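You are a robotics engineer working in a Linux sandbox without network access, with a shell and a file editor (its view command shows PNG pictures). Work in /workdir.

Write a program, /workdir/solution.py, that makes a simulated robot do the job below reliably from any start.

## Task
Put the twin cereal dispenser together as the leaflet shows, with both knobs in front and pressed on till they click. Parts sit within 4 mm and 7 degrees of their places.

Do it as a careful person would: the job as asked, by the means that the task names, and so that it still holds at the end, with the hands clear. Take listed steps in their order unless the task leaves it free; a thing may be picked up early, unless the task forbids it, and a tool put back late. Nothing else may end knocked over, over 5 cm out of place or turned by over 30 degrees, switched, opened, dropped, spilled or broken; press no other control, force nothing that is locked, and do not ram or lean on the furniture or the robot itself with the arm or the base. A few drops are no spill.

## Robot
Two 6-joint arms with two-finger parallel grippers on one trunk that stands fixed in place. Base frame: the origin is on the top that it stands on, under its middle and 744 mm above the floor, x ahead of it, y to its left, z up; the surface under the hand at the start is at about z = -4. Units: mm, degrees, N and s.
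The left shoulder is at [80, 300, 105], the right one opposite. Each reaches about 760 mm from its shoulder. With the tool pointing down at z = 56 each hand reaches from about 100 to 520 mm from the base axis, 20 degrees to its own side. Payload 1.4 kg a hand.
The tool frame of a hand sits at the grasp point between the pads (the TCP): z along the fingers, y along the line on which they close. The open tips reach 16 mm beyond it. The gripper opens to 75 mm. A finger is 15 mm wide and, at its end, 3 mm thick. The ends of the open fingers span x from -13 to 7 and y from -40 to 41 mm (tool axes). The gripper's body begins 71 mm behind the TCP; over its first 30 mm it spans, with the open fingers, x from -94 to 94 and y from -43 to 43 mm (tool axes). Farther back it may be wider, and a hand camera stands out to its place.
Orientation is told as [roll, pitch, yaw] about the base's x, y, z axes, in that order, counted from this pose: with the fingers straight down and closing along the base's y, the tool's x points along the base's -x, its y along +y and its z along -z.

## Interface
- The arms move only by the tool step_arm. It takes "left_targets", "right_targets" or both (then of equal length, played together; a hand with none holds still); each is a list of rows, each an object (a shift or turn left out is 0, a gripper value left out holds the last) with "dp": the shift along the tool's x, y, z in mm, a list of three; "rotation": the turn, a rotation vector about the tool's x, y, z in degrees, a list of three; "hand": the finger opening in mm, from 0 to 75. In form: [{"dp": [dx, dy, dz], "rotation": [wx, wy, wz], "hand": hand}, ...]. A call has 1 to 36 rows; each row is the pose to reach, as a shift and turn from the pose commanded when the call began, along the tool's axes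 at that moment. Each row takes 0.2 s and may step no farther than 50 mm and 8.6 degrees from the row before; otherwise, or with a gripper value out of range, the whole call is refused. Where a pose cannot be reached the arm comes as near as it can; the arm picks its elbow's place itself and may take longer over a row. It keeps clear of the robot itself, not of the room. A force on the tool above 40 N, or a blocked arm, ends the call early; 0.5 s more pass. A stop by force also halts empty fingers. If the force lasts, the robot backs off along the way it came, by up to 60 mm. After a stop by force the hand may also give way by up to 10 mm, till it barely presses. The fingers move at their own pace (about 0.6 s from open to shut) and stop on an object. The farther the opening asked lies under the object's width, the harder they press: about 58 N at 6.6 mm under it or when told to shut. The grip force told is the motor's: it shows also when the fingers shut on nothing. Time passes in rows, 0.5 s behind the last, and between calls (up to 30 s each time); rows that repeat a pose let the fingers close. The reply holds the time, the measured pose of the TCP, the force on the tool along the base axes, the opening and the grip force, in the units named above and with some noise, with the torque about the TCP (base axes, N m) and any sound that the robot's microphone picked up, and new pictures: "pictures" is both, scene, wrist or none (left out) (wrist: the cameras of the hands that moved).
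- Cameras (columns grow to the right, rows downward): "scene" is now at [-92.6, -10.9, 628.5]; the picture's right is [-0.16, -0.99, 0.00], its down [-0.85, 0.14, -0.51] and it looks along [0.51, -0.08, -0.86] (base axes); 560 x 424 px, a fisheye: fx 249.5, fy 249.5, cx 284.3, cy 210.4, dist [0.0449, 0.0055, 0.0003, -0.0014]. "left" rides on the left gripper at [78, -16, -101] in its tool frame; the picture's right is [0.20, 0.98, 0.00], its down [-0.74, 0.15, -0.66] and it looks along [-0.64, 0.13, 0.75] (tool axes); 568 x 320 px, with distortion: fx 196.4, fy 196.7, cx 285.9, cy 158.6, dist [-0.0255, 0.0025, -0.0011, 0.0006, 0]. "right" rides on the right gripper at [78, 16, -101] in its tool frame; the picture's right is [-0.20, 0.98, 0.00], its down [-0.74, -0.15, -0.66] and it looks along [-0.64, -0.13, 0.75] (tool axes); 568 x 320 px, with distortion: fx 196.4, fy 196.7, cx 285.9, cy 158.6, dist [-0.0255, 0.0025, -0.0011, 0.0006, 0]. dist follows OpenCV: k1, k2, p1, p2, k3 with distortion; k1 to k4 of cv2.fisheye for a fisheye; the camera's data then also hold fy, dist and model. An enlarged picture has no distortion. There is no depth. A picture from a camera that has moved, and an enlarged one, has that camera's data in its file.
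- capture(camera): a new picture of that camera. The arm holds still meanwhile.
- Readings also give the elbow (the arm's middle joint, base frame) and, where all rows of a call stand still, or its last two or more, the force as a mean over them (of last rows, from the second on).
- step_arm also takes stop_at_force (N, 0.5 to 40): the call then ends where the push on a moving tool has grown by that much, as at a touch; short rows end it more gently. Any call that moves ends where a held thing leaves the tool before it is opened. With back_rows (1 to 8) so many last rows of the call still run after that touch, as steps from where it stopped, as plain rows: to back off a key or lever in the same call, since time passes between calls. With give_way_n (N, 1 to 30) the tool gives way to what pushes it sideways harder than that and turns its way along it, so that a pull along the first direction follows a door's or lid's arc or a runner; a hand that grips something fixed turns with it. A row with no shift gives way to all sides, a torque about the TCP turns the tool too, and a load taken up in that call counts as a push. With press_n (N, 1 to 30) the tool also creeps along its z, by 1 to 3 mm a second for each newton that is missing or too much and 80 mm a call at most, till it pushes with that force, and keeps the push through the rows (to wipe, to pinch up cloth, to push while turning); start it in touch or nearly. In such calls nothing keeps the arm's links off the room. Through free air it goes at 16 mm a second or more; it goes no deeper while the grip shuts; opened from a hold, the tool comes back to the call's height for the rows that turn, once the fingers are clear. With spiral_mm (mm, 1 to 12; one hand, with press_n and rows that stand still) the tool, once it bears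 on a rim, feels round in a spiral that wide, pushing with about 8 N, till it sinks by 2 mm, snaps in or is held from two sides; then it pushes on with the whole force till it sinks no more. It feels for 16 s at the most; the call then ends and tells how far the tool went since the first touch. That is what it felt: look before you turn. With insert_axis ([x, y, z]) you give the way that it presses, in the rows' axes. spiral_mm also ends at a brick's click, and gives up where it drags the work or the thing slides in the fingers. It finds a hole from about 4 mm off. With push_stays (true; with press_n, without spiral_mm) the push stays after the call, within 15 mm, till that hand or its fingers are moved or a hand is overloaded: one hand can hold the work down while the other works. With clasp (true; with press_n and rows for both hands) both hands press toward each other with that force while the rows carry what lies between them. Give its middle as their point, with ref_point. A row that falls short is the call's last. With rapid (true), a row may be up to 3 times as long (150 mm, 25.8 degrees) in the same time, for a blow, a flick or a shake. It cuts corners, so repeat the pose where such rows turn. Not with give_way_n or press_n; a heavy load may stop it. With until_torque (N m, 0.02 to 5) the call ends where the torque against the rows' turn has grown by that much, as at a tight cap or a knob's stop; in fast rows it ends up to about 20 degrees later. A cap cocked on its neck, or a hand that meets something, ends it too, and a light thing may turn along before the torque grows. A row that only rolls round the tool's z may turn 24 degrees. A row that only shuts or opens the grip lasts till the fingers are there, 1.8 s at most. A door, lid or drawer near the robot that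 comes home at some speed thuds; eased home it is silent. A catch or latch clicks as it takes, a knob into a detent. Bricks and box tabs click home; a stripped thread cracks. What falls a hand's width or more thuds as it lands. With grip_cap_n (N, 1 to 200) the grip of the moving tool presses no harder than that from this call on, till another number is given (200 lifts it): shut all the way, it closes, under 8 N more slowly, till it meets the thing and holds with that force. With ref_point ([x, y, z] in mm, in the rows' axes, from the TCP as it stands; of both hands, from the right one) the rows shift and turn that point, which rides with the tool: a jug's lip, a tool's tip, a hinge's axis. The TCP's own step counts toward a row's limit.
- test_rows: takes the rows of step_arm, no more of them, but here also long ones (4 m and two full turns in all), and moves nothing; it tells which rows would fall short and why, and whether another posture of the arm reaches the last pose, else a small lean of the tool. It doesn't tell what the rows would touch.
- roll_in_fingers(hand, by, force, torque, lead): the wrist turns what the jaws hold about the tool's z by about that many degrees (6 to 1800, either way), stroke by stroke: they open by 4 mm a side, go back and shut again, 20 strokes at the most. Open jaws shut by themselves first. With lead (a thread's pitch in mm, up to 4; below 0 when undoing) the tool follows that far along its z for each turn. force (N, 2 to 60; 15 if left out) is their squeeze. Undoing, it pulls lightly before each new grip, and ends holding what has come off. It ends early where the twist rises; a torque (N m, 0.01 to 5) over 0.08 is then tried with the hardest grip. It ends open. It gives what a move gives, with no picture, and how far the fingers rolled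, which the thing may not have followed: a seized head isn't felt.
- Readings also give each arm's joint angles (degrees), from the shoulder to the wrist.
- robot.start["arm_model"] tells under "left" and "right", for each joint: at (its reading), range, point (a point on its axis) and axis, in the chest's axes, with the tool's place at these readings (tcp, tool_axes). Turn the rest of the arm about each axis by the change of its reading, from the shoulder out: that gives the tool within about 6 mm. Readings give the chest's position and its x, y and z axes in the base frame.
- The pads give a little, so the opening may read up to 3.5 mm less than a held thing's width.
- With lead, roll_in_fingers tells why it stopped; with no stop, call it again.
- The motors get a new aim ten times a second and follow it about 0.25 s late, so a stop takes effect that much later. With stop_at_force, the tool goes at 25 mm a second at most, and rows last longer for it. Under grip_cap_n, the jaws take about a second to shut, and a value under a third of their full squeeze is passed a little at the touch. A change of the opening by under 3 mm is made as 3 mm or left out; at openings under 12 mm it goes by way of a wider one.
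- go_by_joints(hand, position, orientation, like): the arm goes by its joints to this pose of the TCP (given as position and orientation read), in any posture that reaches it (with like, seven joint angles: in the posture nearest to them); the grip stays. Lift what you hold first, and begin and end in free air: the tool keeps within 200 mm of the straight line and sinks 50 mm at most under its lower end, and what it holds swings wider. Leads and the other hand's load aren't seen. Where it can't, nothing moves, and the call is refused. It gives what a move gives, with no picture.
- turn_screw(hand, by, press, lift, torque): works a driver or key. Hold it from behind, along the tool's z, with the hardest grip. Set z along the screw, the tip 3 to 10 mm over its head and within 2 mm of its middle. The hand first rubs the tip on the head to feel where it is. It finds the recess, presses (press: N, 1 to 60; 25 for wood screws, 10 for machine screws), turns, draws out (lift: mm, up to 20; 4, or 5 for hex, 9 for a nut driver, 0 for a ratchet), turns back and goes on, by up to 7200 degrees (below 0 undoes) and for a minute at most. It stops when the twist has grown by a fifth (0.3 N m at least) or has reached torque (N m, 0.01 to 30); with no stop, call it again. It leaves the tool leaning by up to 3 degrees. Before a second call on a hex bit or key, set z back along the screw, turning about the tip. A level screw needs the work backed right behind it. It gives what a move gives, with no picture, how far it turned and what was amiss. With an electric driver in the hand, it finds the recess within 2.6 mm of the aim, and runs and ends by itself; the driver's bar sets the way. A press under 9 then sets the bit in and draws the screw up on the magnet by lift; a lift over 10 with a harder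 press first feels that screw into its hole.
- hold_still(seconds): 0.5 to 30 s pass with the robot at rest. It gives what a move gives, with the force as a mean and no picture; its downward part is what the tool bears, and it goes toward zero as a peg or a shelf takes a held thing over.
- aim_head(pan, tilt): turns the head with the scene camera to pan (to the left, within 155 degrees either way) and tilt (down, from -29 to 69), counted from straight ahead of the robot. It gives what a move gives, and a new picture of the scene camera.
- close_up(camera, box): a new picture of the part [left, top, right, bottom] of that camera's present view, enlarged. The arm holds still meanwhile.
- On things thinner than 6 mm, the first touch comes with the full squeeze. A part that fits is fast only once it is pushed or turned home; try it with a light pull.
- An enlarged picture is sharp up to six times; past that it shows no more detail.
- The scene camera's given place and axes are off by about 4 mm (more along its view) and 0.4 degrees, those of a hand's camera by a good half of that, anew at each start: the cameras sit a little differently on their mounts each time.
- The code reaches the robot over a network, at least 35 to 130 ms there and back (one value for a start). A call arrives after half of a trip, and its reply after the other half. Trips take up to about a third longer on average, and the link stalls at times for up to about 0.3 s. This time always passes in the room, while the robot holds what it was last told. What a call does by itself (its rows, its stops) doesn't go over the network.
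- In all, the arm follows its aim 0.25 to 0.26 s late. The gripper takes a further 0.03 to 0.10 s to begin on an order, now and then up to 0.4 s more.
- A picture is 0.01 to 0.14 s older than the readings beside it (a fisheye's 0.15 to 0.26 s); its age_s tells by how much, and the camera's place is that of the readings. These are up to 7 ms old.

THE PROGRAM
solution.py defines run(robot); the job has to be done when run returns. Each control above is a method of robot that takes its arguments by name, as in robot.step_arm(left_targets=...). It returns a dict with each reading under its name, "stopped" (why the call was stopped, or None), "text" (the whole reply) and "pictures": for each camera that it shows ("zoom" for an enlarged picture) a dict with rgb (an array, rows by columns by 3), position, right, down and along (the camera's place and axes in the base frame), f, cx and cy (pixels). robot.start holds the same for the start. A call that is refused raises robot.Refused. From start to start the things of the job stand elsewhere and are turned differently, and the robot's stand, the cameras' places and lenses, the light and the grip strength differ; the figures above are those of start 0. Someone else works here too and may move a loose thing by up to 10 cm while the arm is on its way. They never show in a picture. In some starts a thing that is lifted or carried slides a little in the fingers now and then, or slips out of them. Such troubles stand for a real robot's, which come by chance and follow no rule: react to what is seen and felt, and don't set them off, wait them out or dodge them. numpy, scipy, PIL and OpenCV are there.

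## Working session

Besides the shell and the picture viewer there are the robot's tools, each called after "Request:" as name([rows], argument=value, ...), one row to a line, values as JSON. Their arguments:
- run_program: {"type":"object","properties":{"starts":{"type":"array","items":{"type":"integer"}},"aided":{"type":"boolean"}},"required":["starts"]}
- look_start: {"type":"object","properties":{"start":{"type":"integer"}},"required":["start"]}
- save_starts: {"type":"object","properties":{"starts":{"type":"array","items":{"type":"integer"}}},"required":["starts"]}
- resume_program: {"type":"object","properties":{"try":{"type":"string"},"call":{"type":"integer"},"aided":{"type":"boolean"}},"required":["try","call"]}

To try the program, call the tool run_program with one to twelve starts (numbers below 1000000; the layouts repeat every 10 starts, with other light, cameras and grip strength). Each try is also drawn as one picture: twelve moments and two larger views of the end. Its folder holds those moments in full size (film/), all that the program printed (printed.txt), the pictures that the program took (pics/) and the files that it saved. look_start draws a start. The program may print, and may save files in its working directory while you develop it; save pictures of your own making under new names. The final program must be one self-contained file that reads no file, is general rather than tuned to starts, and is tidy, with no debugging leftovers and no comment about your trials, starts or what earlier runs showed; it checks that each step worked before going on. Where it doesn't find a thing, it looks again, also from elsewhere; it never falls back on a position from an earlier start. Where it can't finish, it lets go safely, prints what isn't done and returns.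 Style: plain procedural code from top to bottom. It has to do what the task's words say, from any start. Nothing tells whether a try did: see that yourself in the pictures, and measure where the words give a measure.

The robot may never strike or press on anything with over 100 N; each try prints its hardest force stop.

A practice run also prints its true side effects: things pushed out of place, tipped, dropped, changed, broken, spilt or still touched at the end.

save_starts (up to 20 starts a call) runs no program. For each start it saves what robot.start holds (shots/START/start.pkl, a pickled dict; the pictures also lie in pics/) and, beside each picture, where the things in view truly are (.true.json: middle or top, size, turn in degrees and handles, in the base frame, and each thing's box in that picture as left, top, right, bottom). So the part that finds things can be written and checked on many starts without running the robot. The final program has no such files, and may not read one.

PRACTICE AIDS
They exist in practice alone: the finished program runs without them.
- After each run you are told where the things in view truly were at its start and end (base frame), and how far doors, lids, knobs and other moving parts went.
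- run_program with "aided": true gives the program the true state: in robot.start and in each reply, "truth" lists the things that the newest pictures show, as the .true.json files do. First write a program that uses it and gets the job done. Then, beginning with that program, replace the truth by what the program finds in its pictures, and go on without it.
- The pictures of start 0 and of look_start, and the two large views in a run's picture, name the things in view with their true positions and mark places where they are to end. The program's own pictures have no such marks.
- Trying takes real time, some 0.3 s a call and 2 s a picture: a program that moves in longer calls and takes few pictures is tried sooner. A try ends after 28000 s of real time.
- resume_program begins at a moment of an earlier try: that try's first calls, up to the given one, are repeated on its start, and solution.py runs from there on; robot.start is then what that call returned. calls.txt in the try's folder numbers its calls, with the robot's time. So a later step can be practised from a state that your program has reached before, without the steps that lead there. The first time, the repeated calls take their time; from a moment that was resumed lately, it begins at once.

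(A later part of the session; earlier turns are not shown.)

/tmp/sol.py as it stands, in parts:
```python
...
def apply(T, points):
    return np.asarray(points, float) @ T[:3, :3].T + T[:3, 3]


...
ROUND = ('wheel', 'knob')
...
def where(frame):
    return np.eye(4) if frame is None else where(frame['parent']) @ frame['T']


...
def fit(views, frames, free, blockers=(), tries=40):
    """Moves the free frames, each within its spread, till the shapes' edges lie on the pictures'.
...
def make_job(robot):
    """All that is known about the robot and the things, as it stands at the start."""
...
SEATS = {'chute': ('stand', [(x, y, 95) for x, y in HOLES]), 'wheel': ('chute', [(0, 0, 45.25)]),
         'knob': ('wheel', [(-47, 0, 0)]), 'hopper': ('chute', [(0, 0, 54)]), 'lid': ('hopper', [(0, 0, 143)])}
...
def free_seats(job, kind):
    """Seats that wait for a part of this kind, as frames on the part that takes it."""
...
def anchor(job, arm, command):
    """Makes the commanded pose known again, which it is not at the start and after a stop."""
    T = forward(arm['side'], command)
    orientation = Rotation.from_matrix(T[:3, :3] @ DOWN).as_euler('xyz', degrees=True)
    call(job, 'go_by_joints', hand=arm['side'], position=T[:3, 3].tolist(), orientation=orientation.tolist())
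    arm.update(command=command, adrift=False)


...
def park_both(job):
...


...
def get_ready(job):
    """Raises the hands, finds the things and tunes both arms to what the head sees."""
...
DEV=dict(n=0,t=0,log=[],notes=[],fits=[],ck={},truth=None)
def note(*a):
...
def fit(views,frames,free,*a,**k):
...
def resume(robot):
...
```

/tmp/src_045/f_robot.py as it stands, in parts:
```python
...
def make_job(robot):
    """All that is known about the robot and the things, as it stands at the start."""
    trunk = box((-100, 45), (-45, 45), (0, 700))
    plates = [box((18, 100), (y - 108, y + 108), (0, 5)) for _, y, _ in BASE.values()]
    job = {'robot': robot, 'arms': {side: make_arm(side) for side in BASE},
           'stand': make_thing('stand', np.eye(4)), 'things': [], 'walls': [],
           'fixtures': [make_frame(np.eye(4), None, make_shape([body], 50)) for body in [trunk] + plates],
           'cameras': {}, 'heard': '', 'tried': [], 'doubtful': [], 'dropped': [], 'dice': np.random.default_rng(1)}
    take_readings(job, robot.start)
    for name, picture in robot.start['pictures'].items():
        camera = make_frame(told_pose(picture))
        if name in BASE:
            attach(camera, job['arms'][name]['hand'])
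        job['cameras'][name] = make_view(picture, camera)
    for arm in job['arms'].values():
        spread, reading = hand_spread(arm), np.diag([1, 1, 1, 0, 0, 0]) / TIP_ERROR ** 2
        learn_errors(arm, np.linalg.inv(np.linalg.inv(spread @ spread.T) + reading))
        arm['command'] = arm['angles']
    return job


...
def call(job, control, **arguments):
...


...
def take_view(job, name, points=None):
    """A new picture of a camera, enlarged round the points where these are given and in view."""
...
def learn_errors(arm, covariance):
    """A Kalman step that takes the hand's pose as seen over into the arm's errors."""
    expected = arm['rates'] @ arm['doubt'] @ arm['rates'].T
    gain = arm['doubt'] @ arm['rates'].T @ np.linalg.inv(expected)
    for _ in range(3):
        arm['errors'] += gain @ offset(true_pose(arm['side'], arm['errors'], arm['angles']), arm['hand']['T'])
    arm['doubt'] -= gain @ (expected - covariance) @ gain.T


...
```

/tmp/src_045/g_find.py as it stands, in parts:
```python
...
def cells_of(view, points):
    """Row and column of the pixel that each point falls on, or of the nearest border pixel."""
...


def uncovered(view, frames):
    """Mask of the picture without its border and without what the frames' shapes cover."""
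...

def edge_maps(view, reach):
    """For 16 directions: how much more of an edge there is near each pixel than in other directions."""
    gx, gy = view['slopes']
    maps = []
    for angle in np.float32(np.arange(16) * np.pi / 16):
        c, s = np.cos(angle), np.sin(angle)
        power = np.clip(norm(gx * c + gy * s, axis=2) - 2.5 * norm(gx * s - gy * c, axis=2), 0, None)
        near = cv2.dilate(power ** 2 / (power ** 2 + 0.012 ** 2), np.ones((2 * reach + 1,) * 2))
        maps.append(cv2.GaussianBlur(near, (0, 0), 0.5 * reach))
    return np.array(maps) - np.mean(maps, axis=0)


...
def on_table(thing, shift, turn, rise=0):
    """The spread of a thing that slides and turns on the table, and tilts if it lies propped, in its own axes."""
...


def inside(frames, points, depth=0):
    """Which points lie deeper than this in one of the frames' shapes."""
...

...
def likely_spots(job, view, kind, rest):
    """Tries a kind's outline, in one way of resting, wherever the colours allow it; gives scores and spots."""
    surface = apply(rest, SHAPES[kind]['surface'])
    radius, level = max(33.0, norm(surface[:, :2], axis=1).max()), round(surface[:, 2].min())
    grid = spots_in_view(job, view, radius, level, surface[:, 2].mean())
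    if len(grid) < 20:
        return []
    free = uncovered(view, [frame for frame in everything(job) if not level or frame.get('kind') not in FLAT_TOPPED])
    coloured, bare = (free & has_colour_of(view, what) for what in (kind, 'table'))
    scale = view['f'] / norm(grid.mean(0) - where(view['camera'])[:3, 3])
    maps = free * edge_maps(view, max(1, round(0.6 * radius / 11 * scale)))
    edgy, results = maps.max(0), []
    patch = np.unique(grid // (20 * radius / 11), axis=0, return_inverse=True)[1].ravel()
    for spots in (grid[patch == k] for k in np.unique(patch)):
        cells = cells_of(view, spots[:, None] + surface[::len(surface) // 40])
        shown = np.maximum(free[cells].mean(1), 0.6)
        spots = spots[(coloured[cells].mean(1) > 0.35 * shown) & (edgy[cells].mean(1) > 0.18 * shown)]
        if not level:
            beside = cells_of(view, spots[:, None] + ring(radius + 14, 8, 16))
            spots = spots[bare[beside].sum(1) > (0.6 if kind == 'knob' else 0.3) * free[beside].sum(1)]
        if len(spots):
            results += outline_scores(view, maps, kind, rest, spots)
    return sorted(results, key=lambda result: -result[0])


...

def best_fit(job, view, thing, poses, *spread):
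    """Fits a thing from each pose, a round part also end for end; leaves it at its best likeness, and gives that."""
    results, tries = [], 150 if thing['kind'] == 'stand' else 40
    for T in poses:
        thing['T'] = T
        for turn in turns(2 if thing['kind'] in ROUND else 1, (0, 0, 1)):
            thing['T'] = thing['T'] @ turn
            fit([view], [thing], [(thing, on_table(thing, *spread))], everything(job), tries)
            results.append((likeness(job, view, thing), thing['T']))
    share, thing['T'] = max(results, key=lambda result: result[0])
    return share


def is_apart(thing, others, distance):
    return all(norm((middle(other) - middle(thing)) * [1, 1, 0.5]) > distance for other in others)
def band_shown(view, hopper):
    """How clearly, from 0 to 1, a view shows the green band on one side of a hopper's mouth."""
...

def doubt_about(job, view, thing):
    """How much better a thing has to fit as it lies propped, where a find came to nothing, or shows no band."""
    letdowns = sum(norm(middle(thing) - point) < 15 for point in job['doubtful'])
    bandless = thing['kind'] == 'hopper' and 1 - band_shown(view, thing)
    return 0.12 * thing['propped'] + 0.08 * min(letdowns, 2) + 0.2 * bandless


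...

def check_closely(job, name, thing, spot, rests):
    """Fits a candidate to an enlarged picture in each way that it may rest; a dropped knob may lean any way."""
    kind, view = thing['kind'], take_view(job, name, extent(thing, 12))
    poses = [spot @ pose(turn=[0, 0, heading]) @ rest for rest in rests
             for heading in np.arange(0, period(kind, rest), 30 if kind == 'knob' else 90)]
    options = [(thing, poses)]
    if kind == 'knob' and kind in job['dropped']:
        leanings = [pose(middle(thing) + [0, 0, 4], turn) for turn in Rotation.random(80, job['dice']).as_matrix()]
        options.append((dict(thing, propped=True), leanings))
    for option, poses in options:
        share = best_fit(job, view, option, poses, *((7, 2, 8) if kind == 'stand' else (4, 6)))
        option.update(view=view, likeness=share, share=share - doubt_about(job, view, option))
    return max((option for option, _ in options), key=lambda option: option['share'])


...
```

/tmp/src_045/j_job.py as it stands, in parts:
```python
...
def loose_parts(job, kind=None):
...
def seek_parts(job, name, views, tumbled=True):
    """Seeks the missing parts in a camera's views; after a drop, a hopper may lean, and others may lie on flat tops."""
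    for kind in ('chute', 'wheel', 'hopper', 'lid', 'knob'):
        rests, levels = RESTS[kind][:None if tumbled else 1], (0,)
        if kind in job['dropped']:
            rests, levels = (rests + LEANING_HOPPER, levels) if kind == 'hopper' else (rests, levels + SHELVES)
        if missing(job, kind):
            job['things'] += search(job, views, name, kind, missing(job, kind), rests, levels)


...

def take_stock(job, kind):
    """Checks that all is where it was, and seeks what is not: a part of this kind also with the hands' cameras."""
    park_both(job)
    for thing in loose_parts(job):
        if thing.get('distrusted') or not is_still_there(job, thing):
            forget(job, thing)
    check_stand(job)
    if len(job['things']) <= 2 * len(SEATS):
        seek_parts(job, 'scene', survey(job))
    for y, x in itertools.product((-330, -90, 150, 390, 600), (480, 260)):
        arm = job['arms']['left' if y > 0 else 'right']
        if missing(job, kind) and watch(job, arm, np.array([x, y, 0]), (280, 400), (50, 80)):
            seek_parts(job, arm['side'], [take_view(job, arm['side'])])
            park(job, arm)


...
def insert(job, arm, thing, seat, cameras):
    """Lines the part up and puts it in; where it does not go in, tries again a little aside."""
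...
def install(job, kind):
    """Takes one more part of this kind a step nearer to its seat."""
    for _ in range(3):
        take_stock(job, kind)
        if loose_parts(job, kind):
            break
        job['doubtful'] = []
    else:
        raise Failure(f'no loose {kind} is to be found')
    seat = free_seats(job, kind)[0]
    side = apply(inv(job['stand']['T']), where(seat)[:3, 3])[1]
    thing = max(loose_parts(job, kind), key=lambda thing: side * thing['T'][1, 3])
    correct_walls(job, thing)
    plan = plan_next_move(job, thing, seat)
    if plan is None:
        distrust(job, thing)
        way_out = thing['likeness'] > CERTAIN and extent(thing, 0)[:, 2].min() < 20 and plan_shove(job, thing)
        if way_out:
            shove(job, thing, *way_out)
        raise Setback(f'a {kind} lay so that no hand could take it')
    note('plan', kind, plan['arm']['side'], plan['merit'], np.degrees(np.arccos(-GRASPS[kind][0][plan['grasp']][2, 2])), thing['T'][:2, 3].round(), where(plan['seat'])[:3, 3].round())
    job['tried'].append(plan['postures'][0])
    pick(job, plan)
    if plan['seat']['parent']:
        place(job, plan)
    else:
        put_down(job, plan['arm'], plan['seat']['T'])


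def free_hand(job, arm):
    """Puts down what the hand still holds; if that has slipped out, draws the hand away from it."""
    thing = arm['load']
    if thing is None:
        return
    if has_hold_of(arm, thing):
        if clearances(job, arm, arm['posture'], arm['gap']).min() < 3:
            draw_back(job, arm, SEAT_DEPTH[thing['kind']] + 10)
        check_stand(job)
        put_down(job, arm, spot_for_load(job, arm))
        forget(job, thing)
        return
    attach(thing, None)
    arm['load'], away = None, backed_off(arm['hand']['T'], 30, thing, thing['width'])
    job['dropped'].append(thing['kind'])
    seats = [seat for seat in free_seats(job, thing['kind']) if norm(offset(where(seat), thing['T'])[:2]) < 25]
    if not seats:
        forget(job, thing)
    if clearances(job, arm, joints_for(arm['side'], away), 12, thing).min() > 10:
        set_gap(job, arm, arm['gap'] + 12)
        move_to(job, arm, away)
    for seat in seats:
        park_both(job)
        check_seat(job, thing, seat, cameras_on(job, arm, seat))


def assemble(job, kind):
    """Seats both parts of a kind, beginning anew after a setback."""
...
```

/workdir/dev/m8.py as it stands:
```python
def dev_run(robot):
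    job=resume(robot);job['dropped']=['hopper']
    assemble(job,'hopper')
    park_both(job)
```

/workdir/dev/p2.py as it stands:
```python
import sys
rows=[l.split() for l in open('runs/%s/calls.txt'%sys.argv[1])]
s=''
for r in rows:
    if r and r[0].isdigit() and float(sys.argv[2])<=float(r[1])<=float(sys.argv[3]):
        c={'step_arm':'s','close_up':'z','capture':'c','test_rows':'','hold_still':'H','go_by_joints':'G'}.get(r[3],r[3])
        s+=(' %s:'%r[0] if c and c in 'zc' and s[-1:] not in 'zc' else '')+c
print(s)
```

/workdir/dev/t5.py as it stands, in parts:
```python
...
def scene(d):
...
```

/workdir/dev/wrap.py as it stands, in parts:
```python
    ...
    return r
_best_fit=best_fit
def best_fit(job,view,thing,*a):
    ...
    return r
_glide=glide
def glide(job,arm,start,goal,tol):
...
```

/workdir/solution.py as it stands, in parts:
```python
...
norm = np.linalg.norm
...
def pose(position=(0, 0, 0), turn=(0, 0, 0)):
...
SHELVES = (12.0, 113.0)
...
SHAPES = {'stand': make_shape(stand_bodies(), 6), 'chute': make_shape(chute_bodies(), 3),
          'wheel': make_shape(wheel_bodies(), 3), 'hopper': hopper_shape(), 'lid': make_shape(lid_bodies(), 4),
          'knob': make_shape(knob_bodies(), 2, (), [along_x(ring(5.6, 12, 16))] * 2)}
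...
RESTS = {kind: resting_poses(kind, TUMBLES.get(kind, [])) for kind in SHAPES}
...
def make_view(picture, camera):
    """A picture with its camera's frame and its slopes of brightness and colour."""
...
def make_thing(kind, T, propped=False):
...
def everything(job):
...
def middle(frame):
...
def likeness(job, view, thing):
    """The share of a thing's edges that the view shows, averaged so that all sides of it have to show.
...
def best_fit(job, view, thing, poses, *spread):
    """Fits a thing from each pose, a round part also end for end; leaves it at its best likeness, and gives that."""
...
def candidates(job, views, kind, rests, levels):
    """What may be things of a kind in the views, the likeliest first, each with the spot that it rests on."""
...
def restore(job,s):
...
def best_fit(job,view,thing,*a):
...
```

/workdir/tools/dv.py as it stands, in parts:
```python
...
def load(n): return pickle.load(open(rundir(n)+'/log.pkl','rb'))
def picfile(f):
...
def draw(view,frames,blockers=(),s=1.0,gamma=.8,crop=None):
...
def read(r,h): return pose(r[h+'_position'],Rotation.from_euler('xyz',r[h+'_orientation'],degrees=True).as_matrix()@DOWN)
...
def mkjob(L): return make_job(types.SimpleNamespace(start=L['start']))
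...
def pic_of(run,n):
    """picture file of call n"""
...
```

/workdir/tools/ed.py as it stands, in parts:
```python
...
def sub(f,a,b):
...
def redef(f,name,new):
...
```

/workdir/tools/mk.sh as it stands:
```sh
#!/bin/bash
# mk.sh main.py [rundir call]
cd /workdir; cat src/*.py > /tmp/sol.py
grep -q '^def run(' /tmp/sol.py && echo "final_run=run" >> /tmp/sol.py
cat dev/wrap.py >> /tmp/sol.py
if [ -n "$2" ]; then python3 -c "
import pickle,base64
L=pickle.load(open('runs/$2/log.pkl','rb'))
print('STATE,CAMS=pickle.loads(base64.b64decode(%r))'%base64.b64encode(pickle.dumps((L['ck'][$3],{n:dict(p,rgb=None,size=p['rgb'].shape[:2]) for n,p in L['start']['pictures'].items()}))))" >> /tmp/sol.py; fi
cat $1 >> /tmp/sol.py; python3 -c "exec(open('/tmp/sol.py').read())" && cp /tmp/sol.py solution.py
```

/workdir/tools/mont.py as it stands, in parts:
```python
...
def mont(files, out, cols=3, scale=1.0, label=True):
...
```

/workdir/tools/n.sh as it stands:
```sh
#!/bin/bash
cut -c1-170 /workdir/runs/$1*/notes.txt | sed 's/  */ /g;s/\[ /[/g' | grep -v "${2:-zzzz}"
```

```bash
cd /workdir && cp /tmp/solution_045.py solution.py; python3 dev/p2.py 046_start811 20 145; cat > /tmp/q.py <<'E'
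exec(open('/workdir/tools/dv.py').read())
L=load((47,811));job=mkjob(L);restore(job,list(L['ck'].values())[-1]);job['dropped']=['chute']
f=pic_of((46,811),11);job['cameras']['scene']=make_view(picfile(f),job['cameras']['scene']['camera'])
cam=job['cameras']['scene']['camera']
V=lambda n:make_view(picfile(pic_of((46,811),n)),cam)
views=[V(n) for n in (206,207,208)]
t0=time.time();C=candidates(job,views,'chute',RESTS['chute'],(0,)+SHELVES);print(time.time()-t0,len(C))
for i,(t,s) in enumerate(C):
    if i<10 or norm(middle(t)[:2]-[265,72])<30: print(i,middle(t),t['T'][2,:3],t['propped'],max(likeness(job,v,t) for v in views).round(2))
v=V(212);R=[]
t0=time.time()
for turn in Rotation.random(40,job['dice']).as_matrix():
    T=pose([265,72,34],turn)@pose(-SHAPES['chute']['surface'].mean(0));t=make_thing('chute',T,True)
    s=best_fit(job,v,t,[T],4,6);R.append((s,t))
R.sort(key=lambda r:-r[0]);print(time.time()-t0)
for s,t in R[:5]: print(round(s,2),middle(t),t['T'][2,:3])
ims=[draw(v,[R[0][1]],everything(job),s=1.2)]
for tilt in (75,90):
    T=pose([265,72,34],[0,0,-2])@pose(turn=[0,tilt,0])@pose([0,0,-31],[0,0,90]);t=make_thing('chute',T,True)
    s=best_fit(job,v,t,[T],4,6);print(tilt,round(s,2),middle(t),t['T'][2,:3]);ims.append(draw(v,[t],everything(job),s=1.2))
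mont(ims,'v/a.png',3)
E
python3 /tmp/q.py
```

```text
sGaim_head 12:czzzzzzzzzzzzzzzzzzzzzzzzzzzzzzzzs 46:zcs 49:zcsss 54:zcss 58:zcs 61:zzzzzzzzzzs 149:zc
26.888625621795654 138
0 [ 579.74  281.04   32.85] [ 0.00  0.00 -1.00] False 0.35
1 [ 588.16  288.05   25.05] [-0.13  0.98 -0.15] True 0.5
2 [ 578.87  281.08   34.02] [ 0.11 -0.01 -0.99] True 0.42
3 [ 594.04  247.83   28.39] [ 0.00  1.00  0.00] False 0.27
4 [ 586.12  283.82   28.39] [ 0.00  1.00  0.00] False 0.29
5 [ 593.61  241.15   32.85] [ 0.00  0.00 -1.00] False 0.25
6 [ 413.41   43.50   41.15] [ 0.00  0.00  1.00] False 0.19
7 [ 595.36  245.22   26.94] [-0.08  0.99 -0.08] True 0.24
8 [ 594.53  238.37   29.83] [ 0.02  0.11 -0.99] True 0.26
9 [ 395.56   49.90   44.85] [-0.00  0.00 -1.00] False 0.14
2.097573757171631
0.55 [ 266.29   80.31   35.28] [ 0.84 -0.11  0.53]
0.4 [ 266.10   74.26   40.14] [-0.82  0.08 -0.57]
0.38 [ 262.71   70.20   37.54] [ 0.33 -0.82  0.47]
0.37 [ 265.05   78.34   31.32] [ 0.03 -0.89  0.45]
0.32 [ 267.54   73.76   30.04] [-0.87  0.17 -0.46]
75 0.66 [ 261.46   77.12   39.63] [ 0.04  0.89  0.46]
90 0.0 [ 274.44   74.67   35.33] [ 0.05  1.00 -0.02]
```

View /workdir/v/a.png

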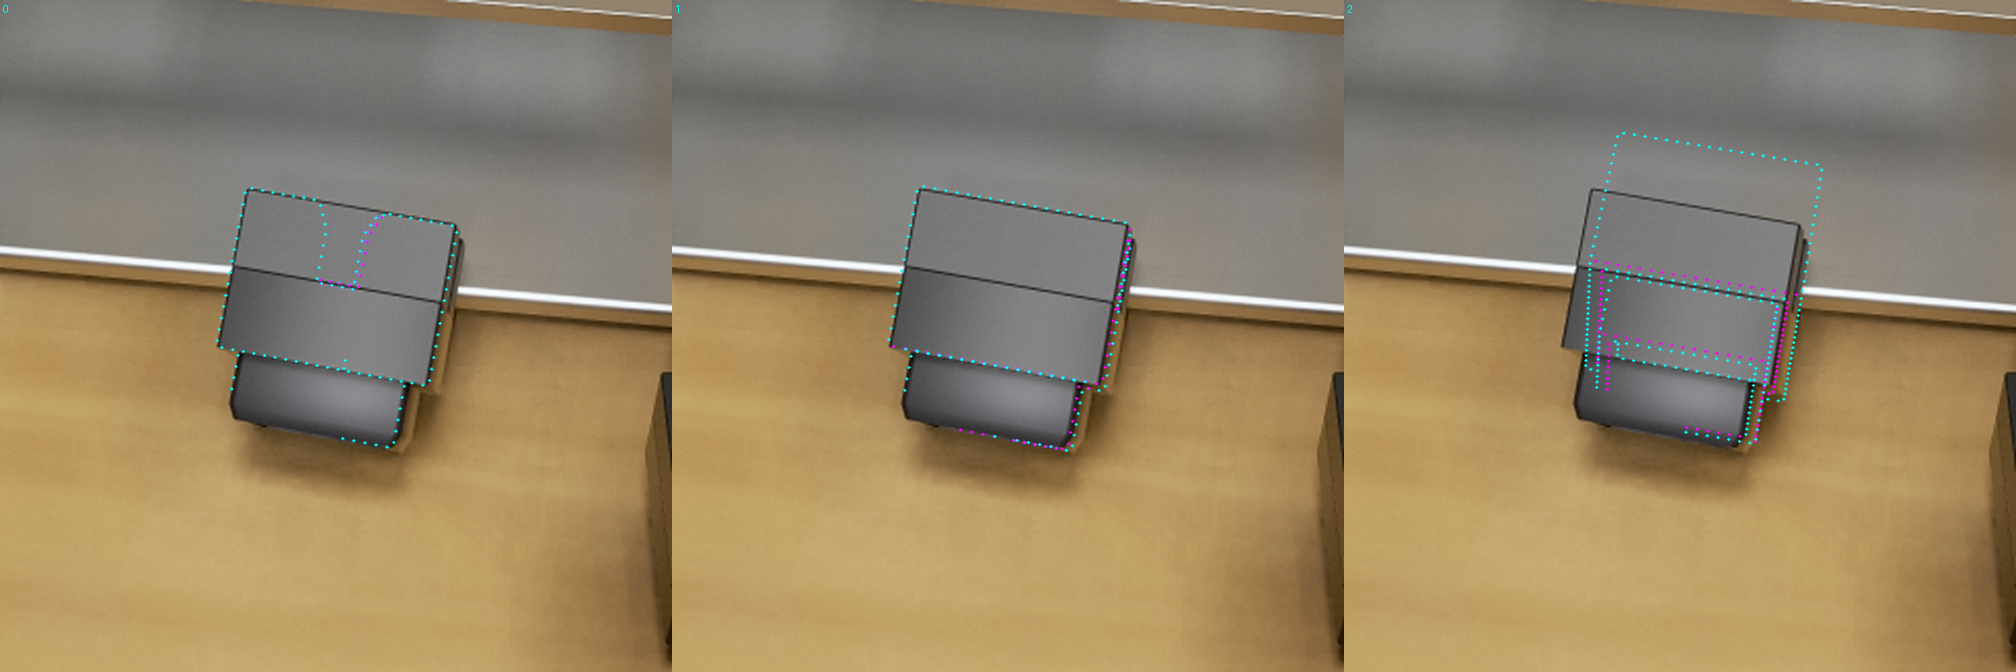

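```bash
cd /workdir && cat > /tmp/q.py <<'E'
exec(open('/workdir/tools/dv.py').read())
L=load((47,811));ns=[l[0] for l in L['log'] if l[1]=='capture' and l[2]['camera']=='scene'];print(ns)
a,b=(make_view(picfile(pic_of((47,811),n)),None)['smooth'] for n in (ns[0],ns[-1]))
r=np.log((b+20)/(a+20));print(np.median(r[150:350,150:450],axis=(0,1)));d=norm(r-np.median(r[150:350,150:450],axis=(0,1)),axis=2)
print(np.percentile(d[150:350,150:450],[50,80,90,95,98]))
c=lambda x:cv2.resize(x[60:380,90:490],None,fx=1.5,fy=1.5)
mont([c(b.astype(np.uint8)),c(np.dstack([np.clip(d*1000,0,255).astype(np.uint8)]*3))],'v/a.png',2)
E
python3 /tmp/q.py
```

```text
[2, 4, 12, 168]
[ 0.00 -0.07 -0.18]
[ 0.60  1.31  1.97  2.30  2.57]
```

View /workdir/v/a.png

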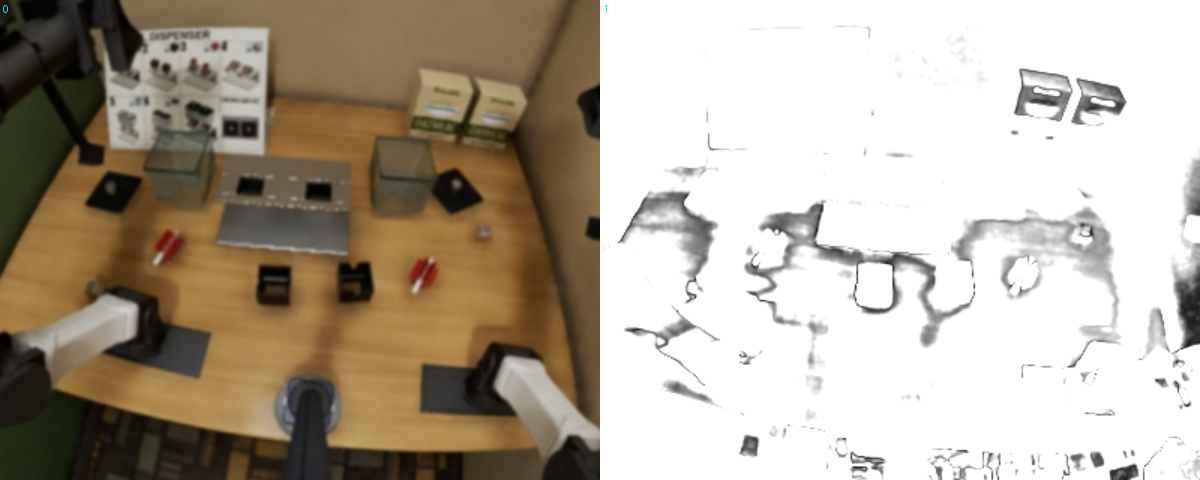

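```bash
cd /workdir && sed -i 's/(ns\[0\],ns\[-1\])/(12,ns[-1])/' /tmp/q.py && python3 /tmp/q.py
```

```text
[2, 4, 12, 168]
[-0.00 -0.00 -0.00]
[ 0.02  0.06  0.12  0.26  1.22]
```

View /workdir/v/a.png

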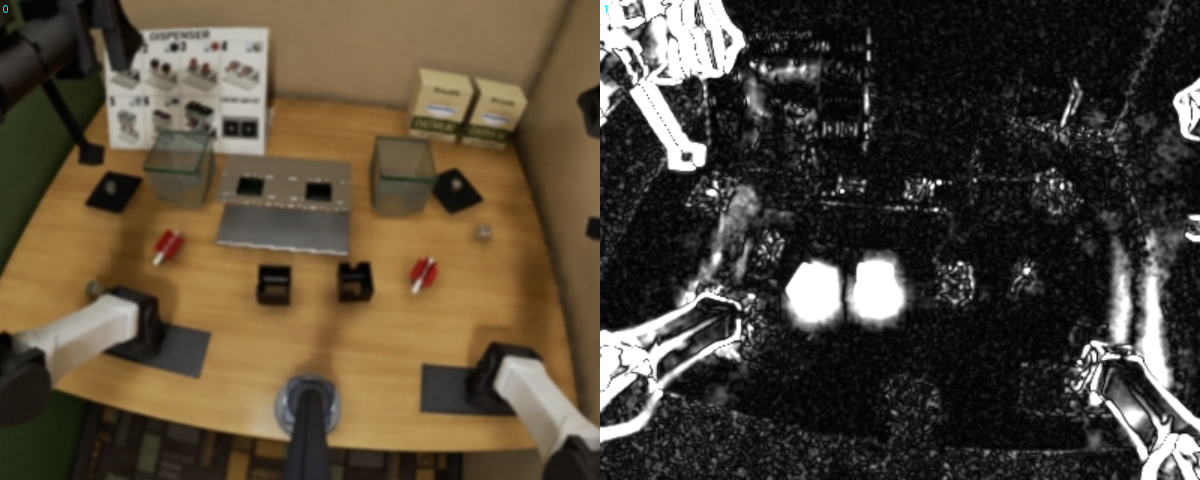

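```bash
cd /workdir && cat > /tmp/q.py <<'E'
import glob,os
n=0
for d in sorted(glob.glob('runs/0*')):
    if not os.path.exists(d+'/printed.txt') or not os.path.exists(d+'/calls.txt'): continue
    P=[l for l in open(d+'/printed.txt') if l.startswith('Trying again')]
    rows=[l.split() for l in open(d+'/calls.txt') if l.split() and l.split()[0].isdigit()]
    H=[r[1] for r in rows if r[-1]=='hold_still']
    s=[h.split('.')[0] for p,h in zip(P,H) if 'left the tool' in p]
    if s and 'dev drop' not in ''.join(P): print(d[5:].replace('start',''),','.join(s),'/',rows[-1][1].split('.')[0],end=' | ')
E
python3 /tmp/q.py; ls dev/m*.py; head -3 dev/m5.py dev/m6.py dev/m8.py 2>/dev/null | cut -c1-200
```

```text
012_2 247 / 356 | 015_3 119,1389,2176 / 2637 | 016_104 622,904,1040 / 1189 | 017_110 667 / 2348 | 021_110 141,1086,1660 / 2451 | 023_201 710 / 1222 | 024_211 1020 / 1112 | 024_212 1014 / 1103 | 024_214 876 / 960 | 025_224 702 / 3457 | 025_249 990 / 1078 | 027_224 1323 / 1751 | 028_231 744 / 3417 | 028_232 308,750,1455 / 2233 | 028_244 152,611,1019 / 1205 | 030_231 1499 / 1812 | 034_302 825 / 1071 | 034_306 992 / 1084 | 034_309 626,863 / 1139 | 035_416 485,1001 / 1179 | 035_418 1476,2562 / 2861 | 036_508 468,621,700 / 3395 | 036_518 223 / 874 | 037_301 734,1106 / 1268 | 037_601 720 / 1701 | 037_608 796,1140 / 1227 | 038_706 751 / 3169 | 038_708 868 / 1067 | 046_810 546,1060 / 1257 | 046_811 212 / 2394 | 046_812 800,1220 / 1387 | 046_814 948 / 1123 | 046_816 818,849 / 1011 | dev/m0.py
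dev/m1.py
dev/m10.py
dev/m11.py
dev/m2.py
dev/m3.py
dev/m4.py
dev/m5.py
dev/m6.py
dev/m7.py
dev/m8.py
dev/m9.py
dev/m_gap.py
dev/models.py
==> dev/m5.py <==
def dev_run(robot):
    job=make_job(robot)
    for arm in job['arms'].values():

==> dev/m6.py <==
def dev_run(robot):
    job=resume(robot);job['walls']=job['fixtures'][3:];job['dropped']=[next(k for k in SEATS if free_seats(job,k))]
    for kind in SEATS:

==> dev/m8.py <==
def dev_run(robot):
    job=resume(robot);job['dropped']=['hopper']
    assemble(job,'hopper')
```

```bash
cd /workdir && cat > /tmp/e.py <<'E'
import sys;sys.path.insert(0,'tools')
from ed import *
sub('f_robot.py',"""'cameras': {}, 'heard': '', 'tried': [], 'doubtful': [], 'dropped': [], 'dice': np.random.default_rng(1)}""",
"""'cameras': {}, 'heard': '', 'tried': [], 'doubtful': [], 'before': None, 'dropped': {}, 'unchanged': {},
           'dice': np.random.default_rng(1)}""")
sub('g_find.py','''def edge_maps(view, reach):''','''def view_without(job, things):
    """The head's view, with a mask of where these things do not lie."""
    view = take_view(job, 'scene')
    return dict(view, free=uncovered(view, things))


def unchanged_since(job, before):
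    """Mask of what the head sees just as in an earlier view, within that view's own mask."""
    ratio = np.log((take_view(job, 'scene')['smooth'] + 20) / (before['smooth'] + 20))
    change = cv2.GaussianBlur(ratio - np.median(ratio, axis=(0, 1)), (0, 0), 1.2)
    return before['free'] & (norm(change, axis=2) < 0.1)


def looks_as_before(job, kind, points):
    """Towards which points the head sees the same as before a part of this kind fell."""
    return job['unchanged'][kind][cells_of(job['cameras']['scene'], points)]


def edge_maps(view, reach):''')
sub('g_find.py','''    """Tries a kind's outline, in one way of resting, wherever the colours allow it; gives scores and spots."""''',
'''    """Tries a kind's outline, in one way of resting, where colours or changes allow it; gives scores and spots."""''')
sub('g_find.py','''        cells = cells_of(view, spots[:, None] + surface[::len(surface) // 40])
        shown = np.maximum(free[cells].mean(1), 0.6)
        spots = spots[(coloured[cells].mean(1) > 0.35 * shown) & (edgy[cells].mean(1) > 0.18 * shown)]
''','''        points = spots[:, None] + surface[::len(surface) // 40]
        cells = cells_of(view, points)
        shown, allowed = np.maximum(free[cells].mean(1), 0.6), coloured[cells].mean(1)
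        if kind in job['unchanged'] and not view['camera']['parent']:
            allowed = 0.6 * (free[cells] & ~looks_as_before(job, kind, points)).mean(1)
        spots = spots[(allowed > 0.35 * shown) & (edgy[cells].mean(1) > 0.18 * shown)]
''')
redef('g_find.py','best_fit','''
def best_fit(job, view, thing, poses, *spread):
    """Fits a thing from each pose and from one that looks alike; leaves it at its best likeness, and gives that."""
    kind, results = thing['kind'], []
    alike = 180 if kind in ROUND else 90 if kind == 'chute' and thing['propped'] else 0
    for T in poses:
        thing['T'] = T
        for turn in sorted({0, alike}):
            thing['T'] = thing['T'] @ pose(turn=[0, 0, turn])
            fit([view], [thing], [(thing, on_table(thing, *spread))], everything(job), 150 if kind == 'stand' else 40)
            results.append((likeness(job, view, thing), thing['T']))
    share, thing['T'] = max(results, key=lambda result: result[0])
    return share
''')
redef('g_find.py','doubt_about','''
def seen_unchanged(job, thing):
    """Whether the head has a free view of most of a dropped thing's place, and sees nothing new there."""
    points = apply(thing['T'], job['dice'].choice(thing['shape']['surface'], 30))
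    rays = np.linspace(points, where(job['cameras']['scene']['camera'])[:3, 3], 100)[2:]
    in_sight = ~inside(everything(job) + job['fixtures'][:1], rays[:70], -3).any(0)
    return np.mean(in_sight & looks_as_before(job, thing['kind'], points)) > 0.5


def doubt_about(job, view, thing):
    """How much better a thing has to fit: propped, with no band, where a find came to nothing or nothing changed."""
    letdowns = sum(norm(middle(thing) - point) < 15 for point in job['doubtful'])
    bandless = thing['kind'] == 'hopper' and 1 - band_shown(view, thing)
    stale = thing['kind'] in job['unchanged'] and seen_unchanged(job, thing)
    return 0.12 * thing['propped'] + 0.2 * bandless + 0.08 * min(letdowns, 2) + 0.3 * stale
''')
sub('g_find.py','in each way that it may rest; a dropped knob may lean any way.','in each way that it may rest; a dropped part may lean any way.')
sub('g_find.py','''    if kind == 'knob' and kind in job['dropped']:
        leanings = [pose(middle(thing) + [0, 0, 4], turn) for turn in Rotation.random(80, job['dice']).as_matrix()]
        options.append((dict(thing, propped=True), leanings))
''','''    if kind in job['dropped']:
        options.append((dict(thing, propped=True), leanings(job, view, thing)))
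''')
sub('g_find.py','''def check_closely(''','''def leanings(job, view, thing):
    """Random poses of a thing, turned any way and a little raised, that show at the same place in a view."""
    sight = where(view['camera'])[:3, 3] - middle(thing)
    most = 0.25 * np.ptp(thing['shape']['corners'], axis=0)[1] * sight / norm(sight)
    return [pose(middle(thing) + job['dice'].random() * most, turn) @ pose(-thing['shape']['surface'].mean(0))
            for turn in Rotation.random(100, job['dice']).as_matrix()]


def check_closely(''')
sub('j_job.py','''def take_stock(job, kind):
    """Checks that all is where it was, and seeks what is not: a part of this kind also with the hands' cameras."""
''','''def take_stock(job, kind, by_change):
    """Checks that all is where it was, and seeks what is not: a part of this kind also with the hands' cameras.

    By change, dropped parts are sought only where the head sees something new, or cannot look.
    """
''')
sub('j_job.py','''    if len(job['things']) <= 2 * len(SEATS):
''','''    if len(job['things']) <= 2 * len(SEATS):
        job['unchanged'] = {lost: unchanged_since(job, view) for lost, view in job['dropped'].items() if by_change}
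''')
sub('j_job.py','''    for _ in range(3):
        take_stock(job, kind)
''','''    for by_change in (True, True, False):
        take_stock(job, kind, by_change)
''')
sub('j_job.py','''    job['tried'].append(plan['postures'][0])
''','''    job['tried'].append(plan['postures'][0])
    job['before'] = view_without(job, loose_parts(job, kind))
''')
sub('j_job.py',"job['dropped'].append(thing['kind'])","job['dropped'][thing['kind']] = job['before']")
E
python3 /tmp/e.py && python3 - <<'E'
import base64,glob
exec(open('/workdir/tools/dv.py').read())
b=base64.b64encode(open(pic_of((46,811),12),'rb').read())
open('/workdir/dev/m12.py','w').write('''BEFORE=%r
def dev_run(robot):
    job=resume(robot)
    for arm in job['arms'].values(): arm.update(adrift=True,command=arm['angles']);anchor(job,arm,arm['angles'])
    rgb=cv2.imdecode(np.frombuffer(base64.b64decode(BEFORE),np.uint8),1)[...,::-1]
    v=make_view(dict(job['cameras']['scene'],rgb=rgb),job['cameras']['scene']['camera'])
    job['dropped']={'chute':dict(v,free=uncovered(v,loose_parts(job,'chute')))}
    note('TRUE',[(t['name'][-6:],t['centre'],t['yaw']) for t in call(job,'capture',camera='scene').get('truth',[]) if 'chute' in t['name']])
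    assemble(job,'chute');park_both(job)
'''%b)
E
tools/mk.sh dev/m12.py 047_start811 167 && echo ok
```

```text
ok
```

```bash
cd /workdir && cat > /tmp/e.py <<'E'
import sys;sys.path.insert(0,'tools')
from ed import *
sub('g_find.py',"~inside(everything(job) + job['fixtures'][:1], rays[:70], -3).any(0)","~inside(everything(job), rays, -3).any(0)")
s=open('dev/wrap.py').read()
a=s.index('_best_fit=best_fit');b=s.index('_glide=glide')
s=s[:a]+'''_check_closely=check_closely
def check_closely(job,name,thing,*a):
    t0=time.process_time();m=middle(thing);r=_check_closely(job,name,thing,*a);k=r['kind']
    ch=1-looks_as_before(job,k,apply(r['T'],r['shape']['surface'])).mean() if k in job['unchanged'] else -1.
    note('  closely',name,k,'from',m.round(),'to',middle(r).round(),r['T'][2,:3].round(1),'prop' if r['propped'] else 'flat',float(r['likeness']),float(r['share']),'chg',float(ch),'%.0fs'%(time.process_time()-t0))
    return r
'''+s[b:]
open('dev/wrap.py','w').write(s)
E
python3 /tmp/e.py; tools/mk.sh dev/m12.py 047_start811 167 && echo ok
```

```text
ok
```

Request:
resume_program(try="046_start811", call=196, aided=true)

```text
start 811: the program ran to its end; ended at 724 s after 709 calls; force stops 0; side effects: none; picture: runs/048_start811/film.png
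truly, at the start (base frame, mm): dispenser stand middle [370.0, 101.0, 53.0], turned -86.0 degrees; dispenser chute middle [172.0, 202.0, 27.0], turned -105.0 degrees; paddle wheel middle [248.0, 323.0, 17.0], turned -106.0 degrees; cereal hopper middle [398.0, 322.0, 71.0], turned -88.0 degrees; hopper lid middle [380.0, 520.0, 13.0], turned -95.0 degrees; dispenser chute middle [226.0, -50.0, 27.0], turned -79.0 degrees; paddle wheel middle [269.0, -184.0, 17.0], turned -116.0 degrees; cereal hopper middle [451.0, -122.0, 71.0], turned -84.0 degrees; hopper lid middle [517.0, -274.0, 13.0], turned -57.0 degrees; dispenser knob middle [128.0, 442.0, 13.0], turned -88.0 degrees; dispenser knob middle [393.0, -330.0, 13.0], turned -89.0 degrees; cereal dispenser leaflet middle [634.0, 403.0, 129.0], turned -87.0 degrees; oatmeal box middle [733.0, -233.0, 81.0], turned -88.0 degrees; oatmeal box middle [739.0, -383.0, 81.0], turned -88.0 degrees
truly, at the end (base frame, mm): dispenser stand middle [370.0, 101.0, 53.0], turned -86.0 degrees; dispenser chute middle [366.0, 37.0, 122.0], turned -86.0 degrees; paddle wheel middle [248.0, 323.0, 17.0], turned -106.0 degrees; cereal hopper middle [398.0, 322.0, 71.0], turned -88.0 degrees; hopper lid middle [380.0, 520.0, 13.0], turned -95.0 degrees; dispenser chute middle [359.0, 165.0, 122.0], turned -87.0 degrees; paddle wheel middle [269.0, -184.0, 17.0], turned -116.0 degrees; cereal hopper middle [451.0, -122.0, 71.0], turned -84.0 degrees; hopper lid middle [517.0, -274.0, 13.0], turned -57.0 degrees; dispenser knob middle [128.0, 442.0, 13.0], turned -88.0 degrees; dispenser knob middle [393.0, -330.0, 13.0], turned -89.0 degrees
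Trying again: the right arm stopped: stopped in row 7 (right hand): the held thing left the tool; the commanded pose is now the measured one.
```

```bash
cd /workdir && cp /tmp/solution_045.py solution.py; tools/n.sh 048 'line_up\|down \|short\|glide' | head -36
```

```text
3 223s TRUE [(' chute', [265.0, 72.0, 30.0], 178.0), (' chute', [226.0, -50.0, 27.0], -79.0)]
3 223s CHECKPOINT chute
18 223s closely scene chute from [576. 230. 29.] to [574. 235. 29.] [0. 0. 1.] flat 0.28 0.28 chg 0.57 11s
19 223s closely scene chute from [259. 80. 39.] to [263. 81. 38.] [-0.1 -0.9 0.5] prop 0.71 0.59 chg 1.00 12s
203 223s plan chute right -4.51 90.00 [237. 81.] [234. -394. 28.]
208 311s measure chute True 0.58 d [-3.9 -4.8 -0.3 0.7 0.1 -8.1] r[2.1 2.4 5.5 -0.7 -0.1 0.2]
210 315s measure chute True 0.66 d [0. 0.9 -0.4 0.8 -0.5 0.3] r[-1.5 -0.2 -1.2 0.3 -0.3 0.1]
214 324s measure chute True 0.63 d [0.1 0.5 0.4 0.2 -0.1 -0.1] r[0.4 0.5 0.3 0. 0. 0.2]
216 327s measure chute True 0.65 d [-0.1 -0.2 -0. -0.1 -0.1 0.2] r[-0.3 -0.1 0.2 0.1 -0. 0.1]
217 329s gap 0 57.50
219 331s measure chute True 0.68 d [0.1 0.4 0.3 0.1 0.2 0.3] r[-0.4 -0.2 0.8 0. 0.1 -0.3]
223 357s measure chute True 0.61 d [0.1 0.2 0.2 0.2 -0. -0. ] r[-0.8 0.6 -0.3 -0.1 -0.1 0. ]
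227 364s gap 70.00 70.30
228 366s CHECKPOINT chute
240 373s plan chute left 12.56 25.00 [229. -46.] [359. 171. 95.]
245 385s measure chute True 0.50 d [0.2 0.7 0. 0. 0. 0.1] l[-1.1 1.2 -1.1 -0.2 0.3 0.3]
247 388s measure chute True 0.56 d [0.2 0.3 0. 0. 0. 0. ] l[1.3 0.1 -1. 0.1 -0. 0.1]
251 397s measure chute True 0.55 d [-0.5 -0.6 0. 0. 0. -0.2] l[0.3 -0.7 0.7 0.1 -0.1 0.1]
252 399s gap 0 57.20
254 401s measure chute True 0.53 d [0.9 0.1 0.3 -0.1 -0.6 0.7] l[-0.6 0.2 0.8 -0.2 -0.1 -0.1]
257 417s watching True [64. -16. 135. 2. 9. 5.]
260 417s measure chute True 0.53 d [-1.5 -0.4 0.1 -0.1 0.7 -0.2] l[-1.6 0.6 -2.4 0.3 -0.4 -0.2] r[2. 2.1 -1.2 -0.2 -0. -0.7]
264 420s measure chute True 0.54 d [0.1 -0. -0.1 -0. -0. 0. ] l[0.8 -1.6 -0. 0. 0. 0.3] r[-0.6 -0.8 -0.1 0.1 -0. 0. ]
271 430s measure chute True 0.56 d [0.2 0.2 -0.1 0.2 -0.1 -0.1] l[-0. 0.4 -0. -0.1 -0.1 -0. ] r[-0. 0.1 0. -0. 0. 0. ]
280 442s measure chute True 0.56 d [-0. 0. 0.1 -0. 0. -0. ] l[0.1 -0.3 0.1 0.1 0. 0. ] r[-0.1 0. 0.1 0. 0. 0. ]
280 442s CHECKPOINT lined
284 447s measure chute True 0.56 d [-0.1 -0.2 -0.4 -0.1 0.2 -0. ] l[-0.5 0.4 0.1 -0. 0.1 0.1] r[0. -0.1 -0.1 0. 0. -0. ]
286 450s gap 70.00 70.20
290 453s measure stand True 0.71 d [0.1 -0. 0. 0. 0. 0. ] l[0.1 0.5 0.2 -0. -0.1 -0.2] r[-0.1 0. 0.1 0. 0. -0. ]
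290 453s seated chute [0.13 0.47 0.42 -0.11 0.15 -0.35] 0.66 0.59
290 453s CHECKPOINT chute
372 469s plan chute right 6.12 52.50 [241. -391.] [188. 94. 0.]
377 486s measure chute True 0.63 d [-0.6 0. 0.5 -0. 0.1 -0. ] r[0.7 -4.2 -3.5 0.6 -0.4 1.3]
380 492s measure chute True 0.61 d [0.3 0. 0.3 0. -0.1 0. ] r[0.4 -0.5 -0.2 0.1 0. 0.1]
382 494s measure chute True 0.56 d [-0. 0. 0.3 -0. 0.5 -0. ] r[0. 0. 0.1 -0. 0.1 -0. ]
383 496s gap 0 57.30
```

```bash
cd /workdir && cat > dev/m13.py <<'E'
# practice only: lets parts go in mid carry to exercise the recovery
_call2=call;DEV['drops']={k:0 for k in SEATS}
def call(job,control,**k):
    for side,arm in job['arms'].items():
        rows=k.get(side+'_targets');t=arm['load']
        if control=='step_arm' and rows and DEV.get('carry') and t and DEV['drops'][t['kind']]<=2-len(free_seats(job,t['kind'])) and len(rows)>8:
            DEV['drops'][t['kind']]+=1;DEV['kind']=t['kind'];n=min(len(rows)-2,int(np.random.default_rng(int(abs(arm['angles'][0])*1e3)).integers(2,15)))
            rows=rows[:n+2];rows[n]['hand']=float(t['width']+8);r=_call2(job,control,**{side+'_targets':rows});note('DROP',t['kind'],n,middle(t).round())
            return dict(r,stopped='dev drop')
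    r=_call2(job,control,**k)
    if control=='capture' and k['camera']=='scene' and DEV.get('kind'):
        s=str([(t['centre'],t['yaw']) for t in r.get('truth',[]) if t['name'].endswith(DEV['kind'])])
        if s!=DEV.get('seen'): DEV['seen']=s;note('TRUE',DEV['kind'],s)
    if time.time()-T00>9000: raise KeyError('time')
    return r
_travel=travel
def travel(*a):
    DEV['carry']=True
    try: _travel(*a)
    finally: DEV['carry']=False
def print(*a): pass
T00=time.time()
def dev_run(robot):
    job=make_job(robot);get_ready(job)
    for kind in SEATS:
        try: assemble(job,kind)
        except Failure as f: note('FAILURE',f)
    park_both(job);note('DONE')
E
tools/mk.sh dev/m13.py && echo ok; cat > /tmp/q.py <<'E'
exec(open('/workdir/tools/dv.py').read())
import glob
fs=sorted(glob.glob('runs/048_start811/pics/*scene.png'));print(fs[:6])
a=make_view(picfile(pic_of((46,811),12)),None)['smooth'];b=make_view(picfile([f for f in fs if '/000' not in f][-8]),None)['smooth']
ratio=np.log((b+20)/(a+20));d=norm(cv2.GaussianBlur(ratio-np.median(ratio,axis=(0,1)),(0,0),1.2),axis=2)
o=b.copy();o[d>.1]=o[d>.1]*.4+[150,0,150];o[d>.2]=b[d>.2]*.4+[0,150,150]
c=lambda x:cv2.resize(x[60:380,90:490],None,fx=1.5,fy=1.5)
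mont([c(o.astype(np.uint8))],'v/a.png',1)
E
python3 /tmp/q.py
```

```text
ok
['runs/048_start811/pics/224_scene.png', 'runs/048_start811/pics/235_scene.png', 'runs/048_start811/pics/428_scene.png', 'runs/048_start811/pics/468_scene.png', 'runs/048_start811/pics/604_scene.png', 'runs/048_start811/pics/638_scene.png']
```

View /workdir/v/a.png

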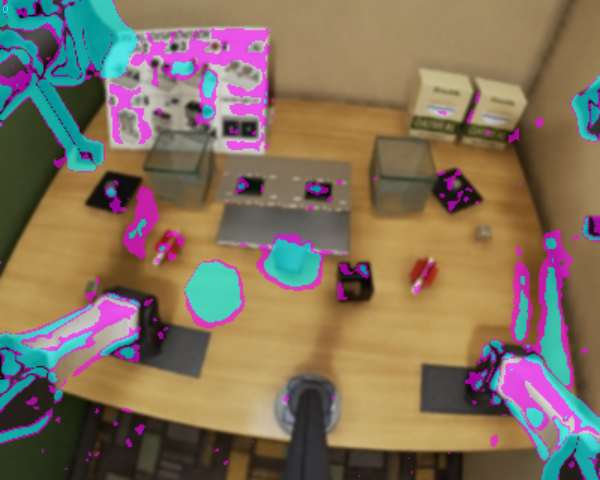

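```bash
cd /workdir && cat > /tmp/q.py <<'E'
exec(open('/workdir/tools/dv.py').read())
import glob
fs=sorted(glob.glob('runs/048_start811/pics/*scene.png'))
a=make_view(picfile(pic_of((46,811),12)),None)['smooth']
for f in [pic_of((47,811),168)]+fs[:5]:
    b=make_view(picfile(f),None)['smooth'];print(f[-14:],[np.median((b-a)[(a[...,1]>lo)&(a[...,1]<lo+30)],axis=0).round().astype(int).tolist() for lo in (5,40,80,120,160,190)])
E
python3 /tmp/q.py
```

```text
/186_scene.png [[0, 0, 0], [0, 0, 0], [0, 0, 0], [0, 0, 0], [-1, -1, -1], [0, 0, 0]]
/224_scene.png [[9, 9, 8], [13, 13, 10], [22, 20, 14], [19, 22, 17], [16, 18, 19], [15, 16, 18]]
/235_scene.png [[11, 10, 9], [15, 15, 11], [24, 22, 16], [21, 25, 20], [18, 20, 21], [17, 18, 20]]
/428_scene.png [[11, 10, 9], [15, 15, 11], [24, 22, 16], [21, 25, 20], [18, 20, 21], [17, 18, 20]]
/468_scene.png [[11, 10, 9], [15, 15, 11], [24, 22, 16], [21, 25, 20], [18, 20, 21], [17, 18, 20]]
/604_scene.png [[11, 10, 9], [15, 15, 11], [24, 22, 16], [21, 25, 20], [18, 19, 21], [16, 18, 19]]
```

```bash
cd /workdir && cat > /tmp/e.py <<'E'
import sys;sys.path.insert(0,'tools')
from ed import *
redef('g_find.py','unchanged_since','''
def unchanged_since(job, before):
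    """Mask of what the head sees, exposure apart, just as in an earlier view, within that view's own mask."""
    now = take_view(job, 'scene')['smooth']
    then = np.interp(before['smooth'], *(np.percentile(image, range(101)) for image in (before['smooth'], now)))
    return before['free'] & (norm(cv2.GaussianBlur(np.log((now + 25) / (then + 25)), (0, 0), 1.2), axis=2) < 0.1)
''')
E
python3 /tmp/e.py; cat > /tmp/q.py <<'E'
exec(open('/workdir/tools/dv.py').read())
import glob
a=make_view(picfile(pic_of((46,811),12)),None);a['free']=True
for f in [pic_of((47,811),168),'runs/048_start811/pics/235_scene.png']:
    take_view=lambda *x:make_view(picfile(f),None);m=~unchanged_since(None,a);print(m[85:160,190:265].mean(),m[160:300,150:430].mean())
E
python3 /tmp/q.py; tools/mk.sh dev/m13.py && echo ok
```

```text
0.06897777777777778 0.12278061224489796
0.1320888888888889 0.11788265306122449
ok
```

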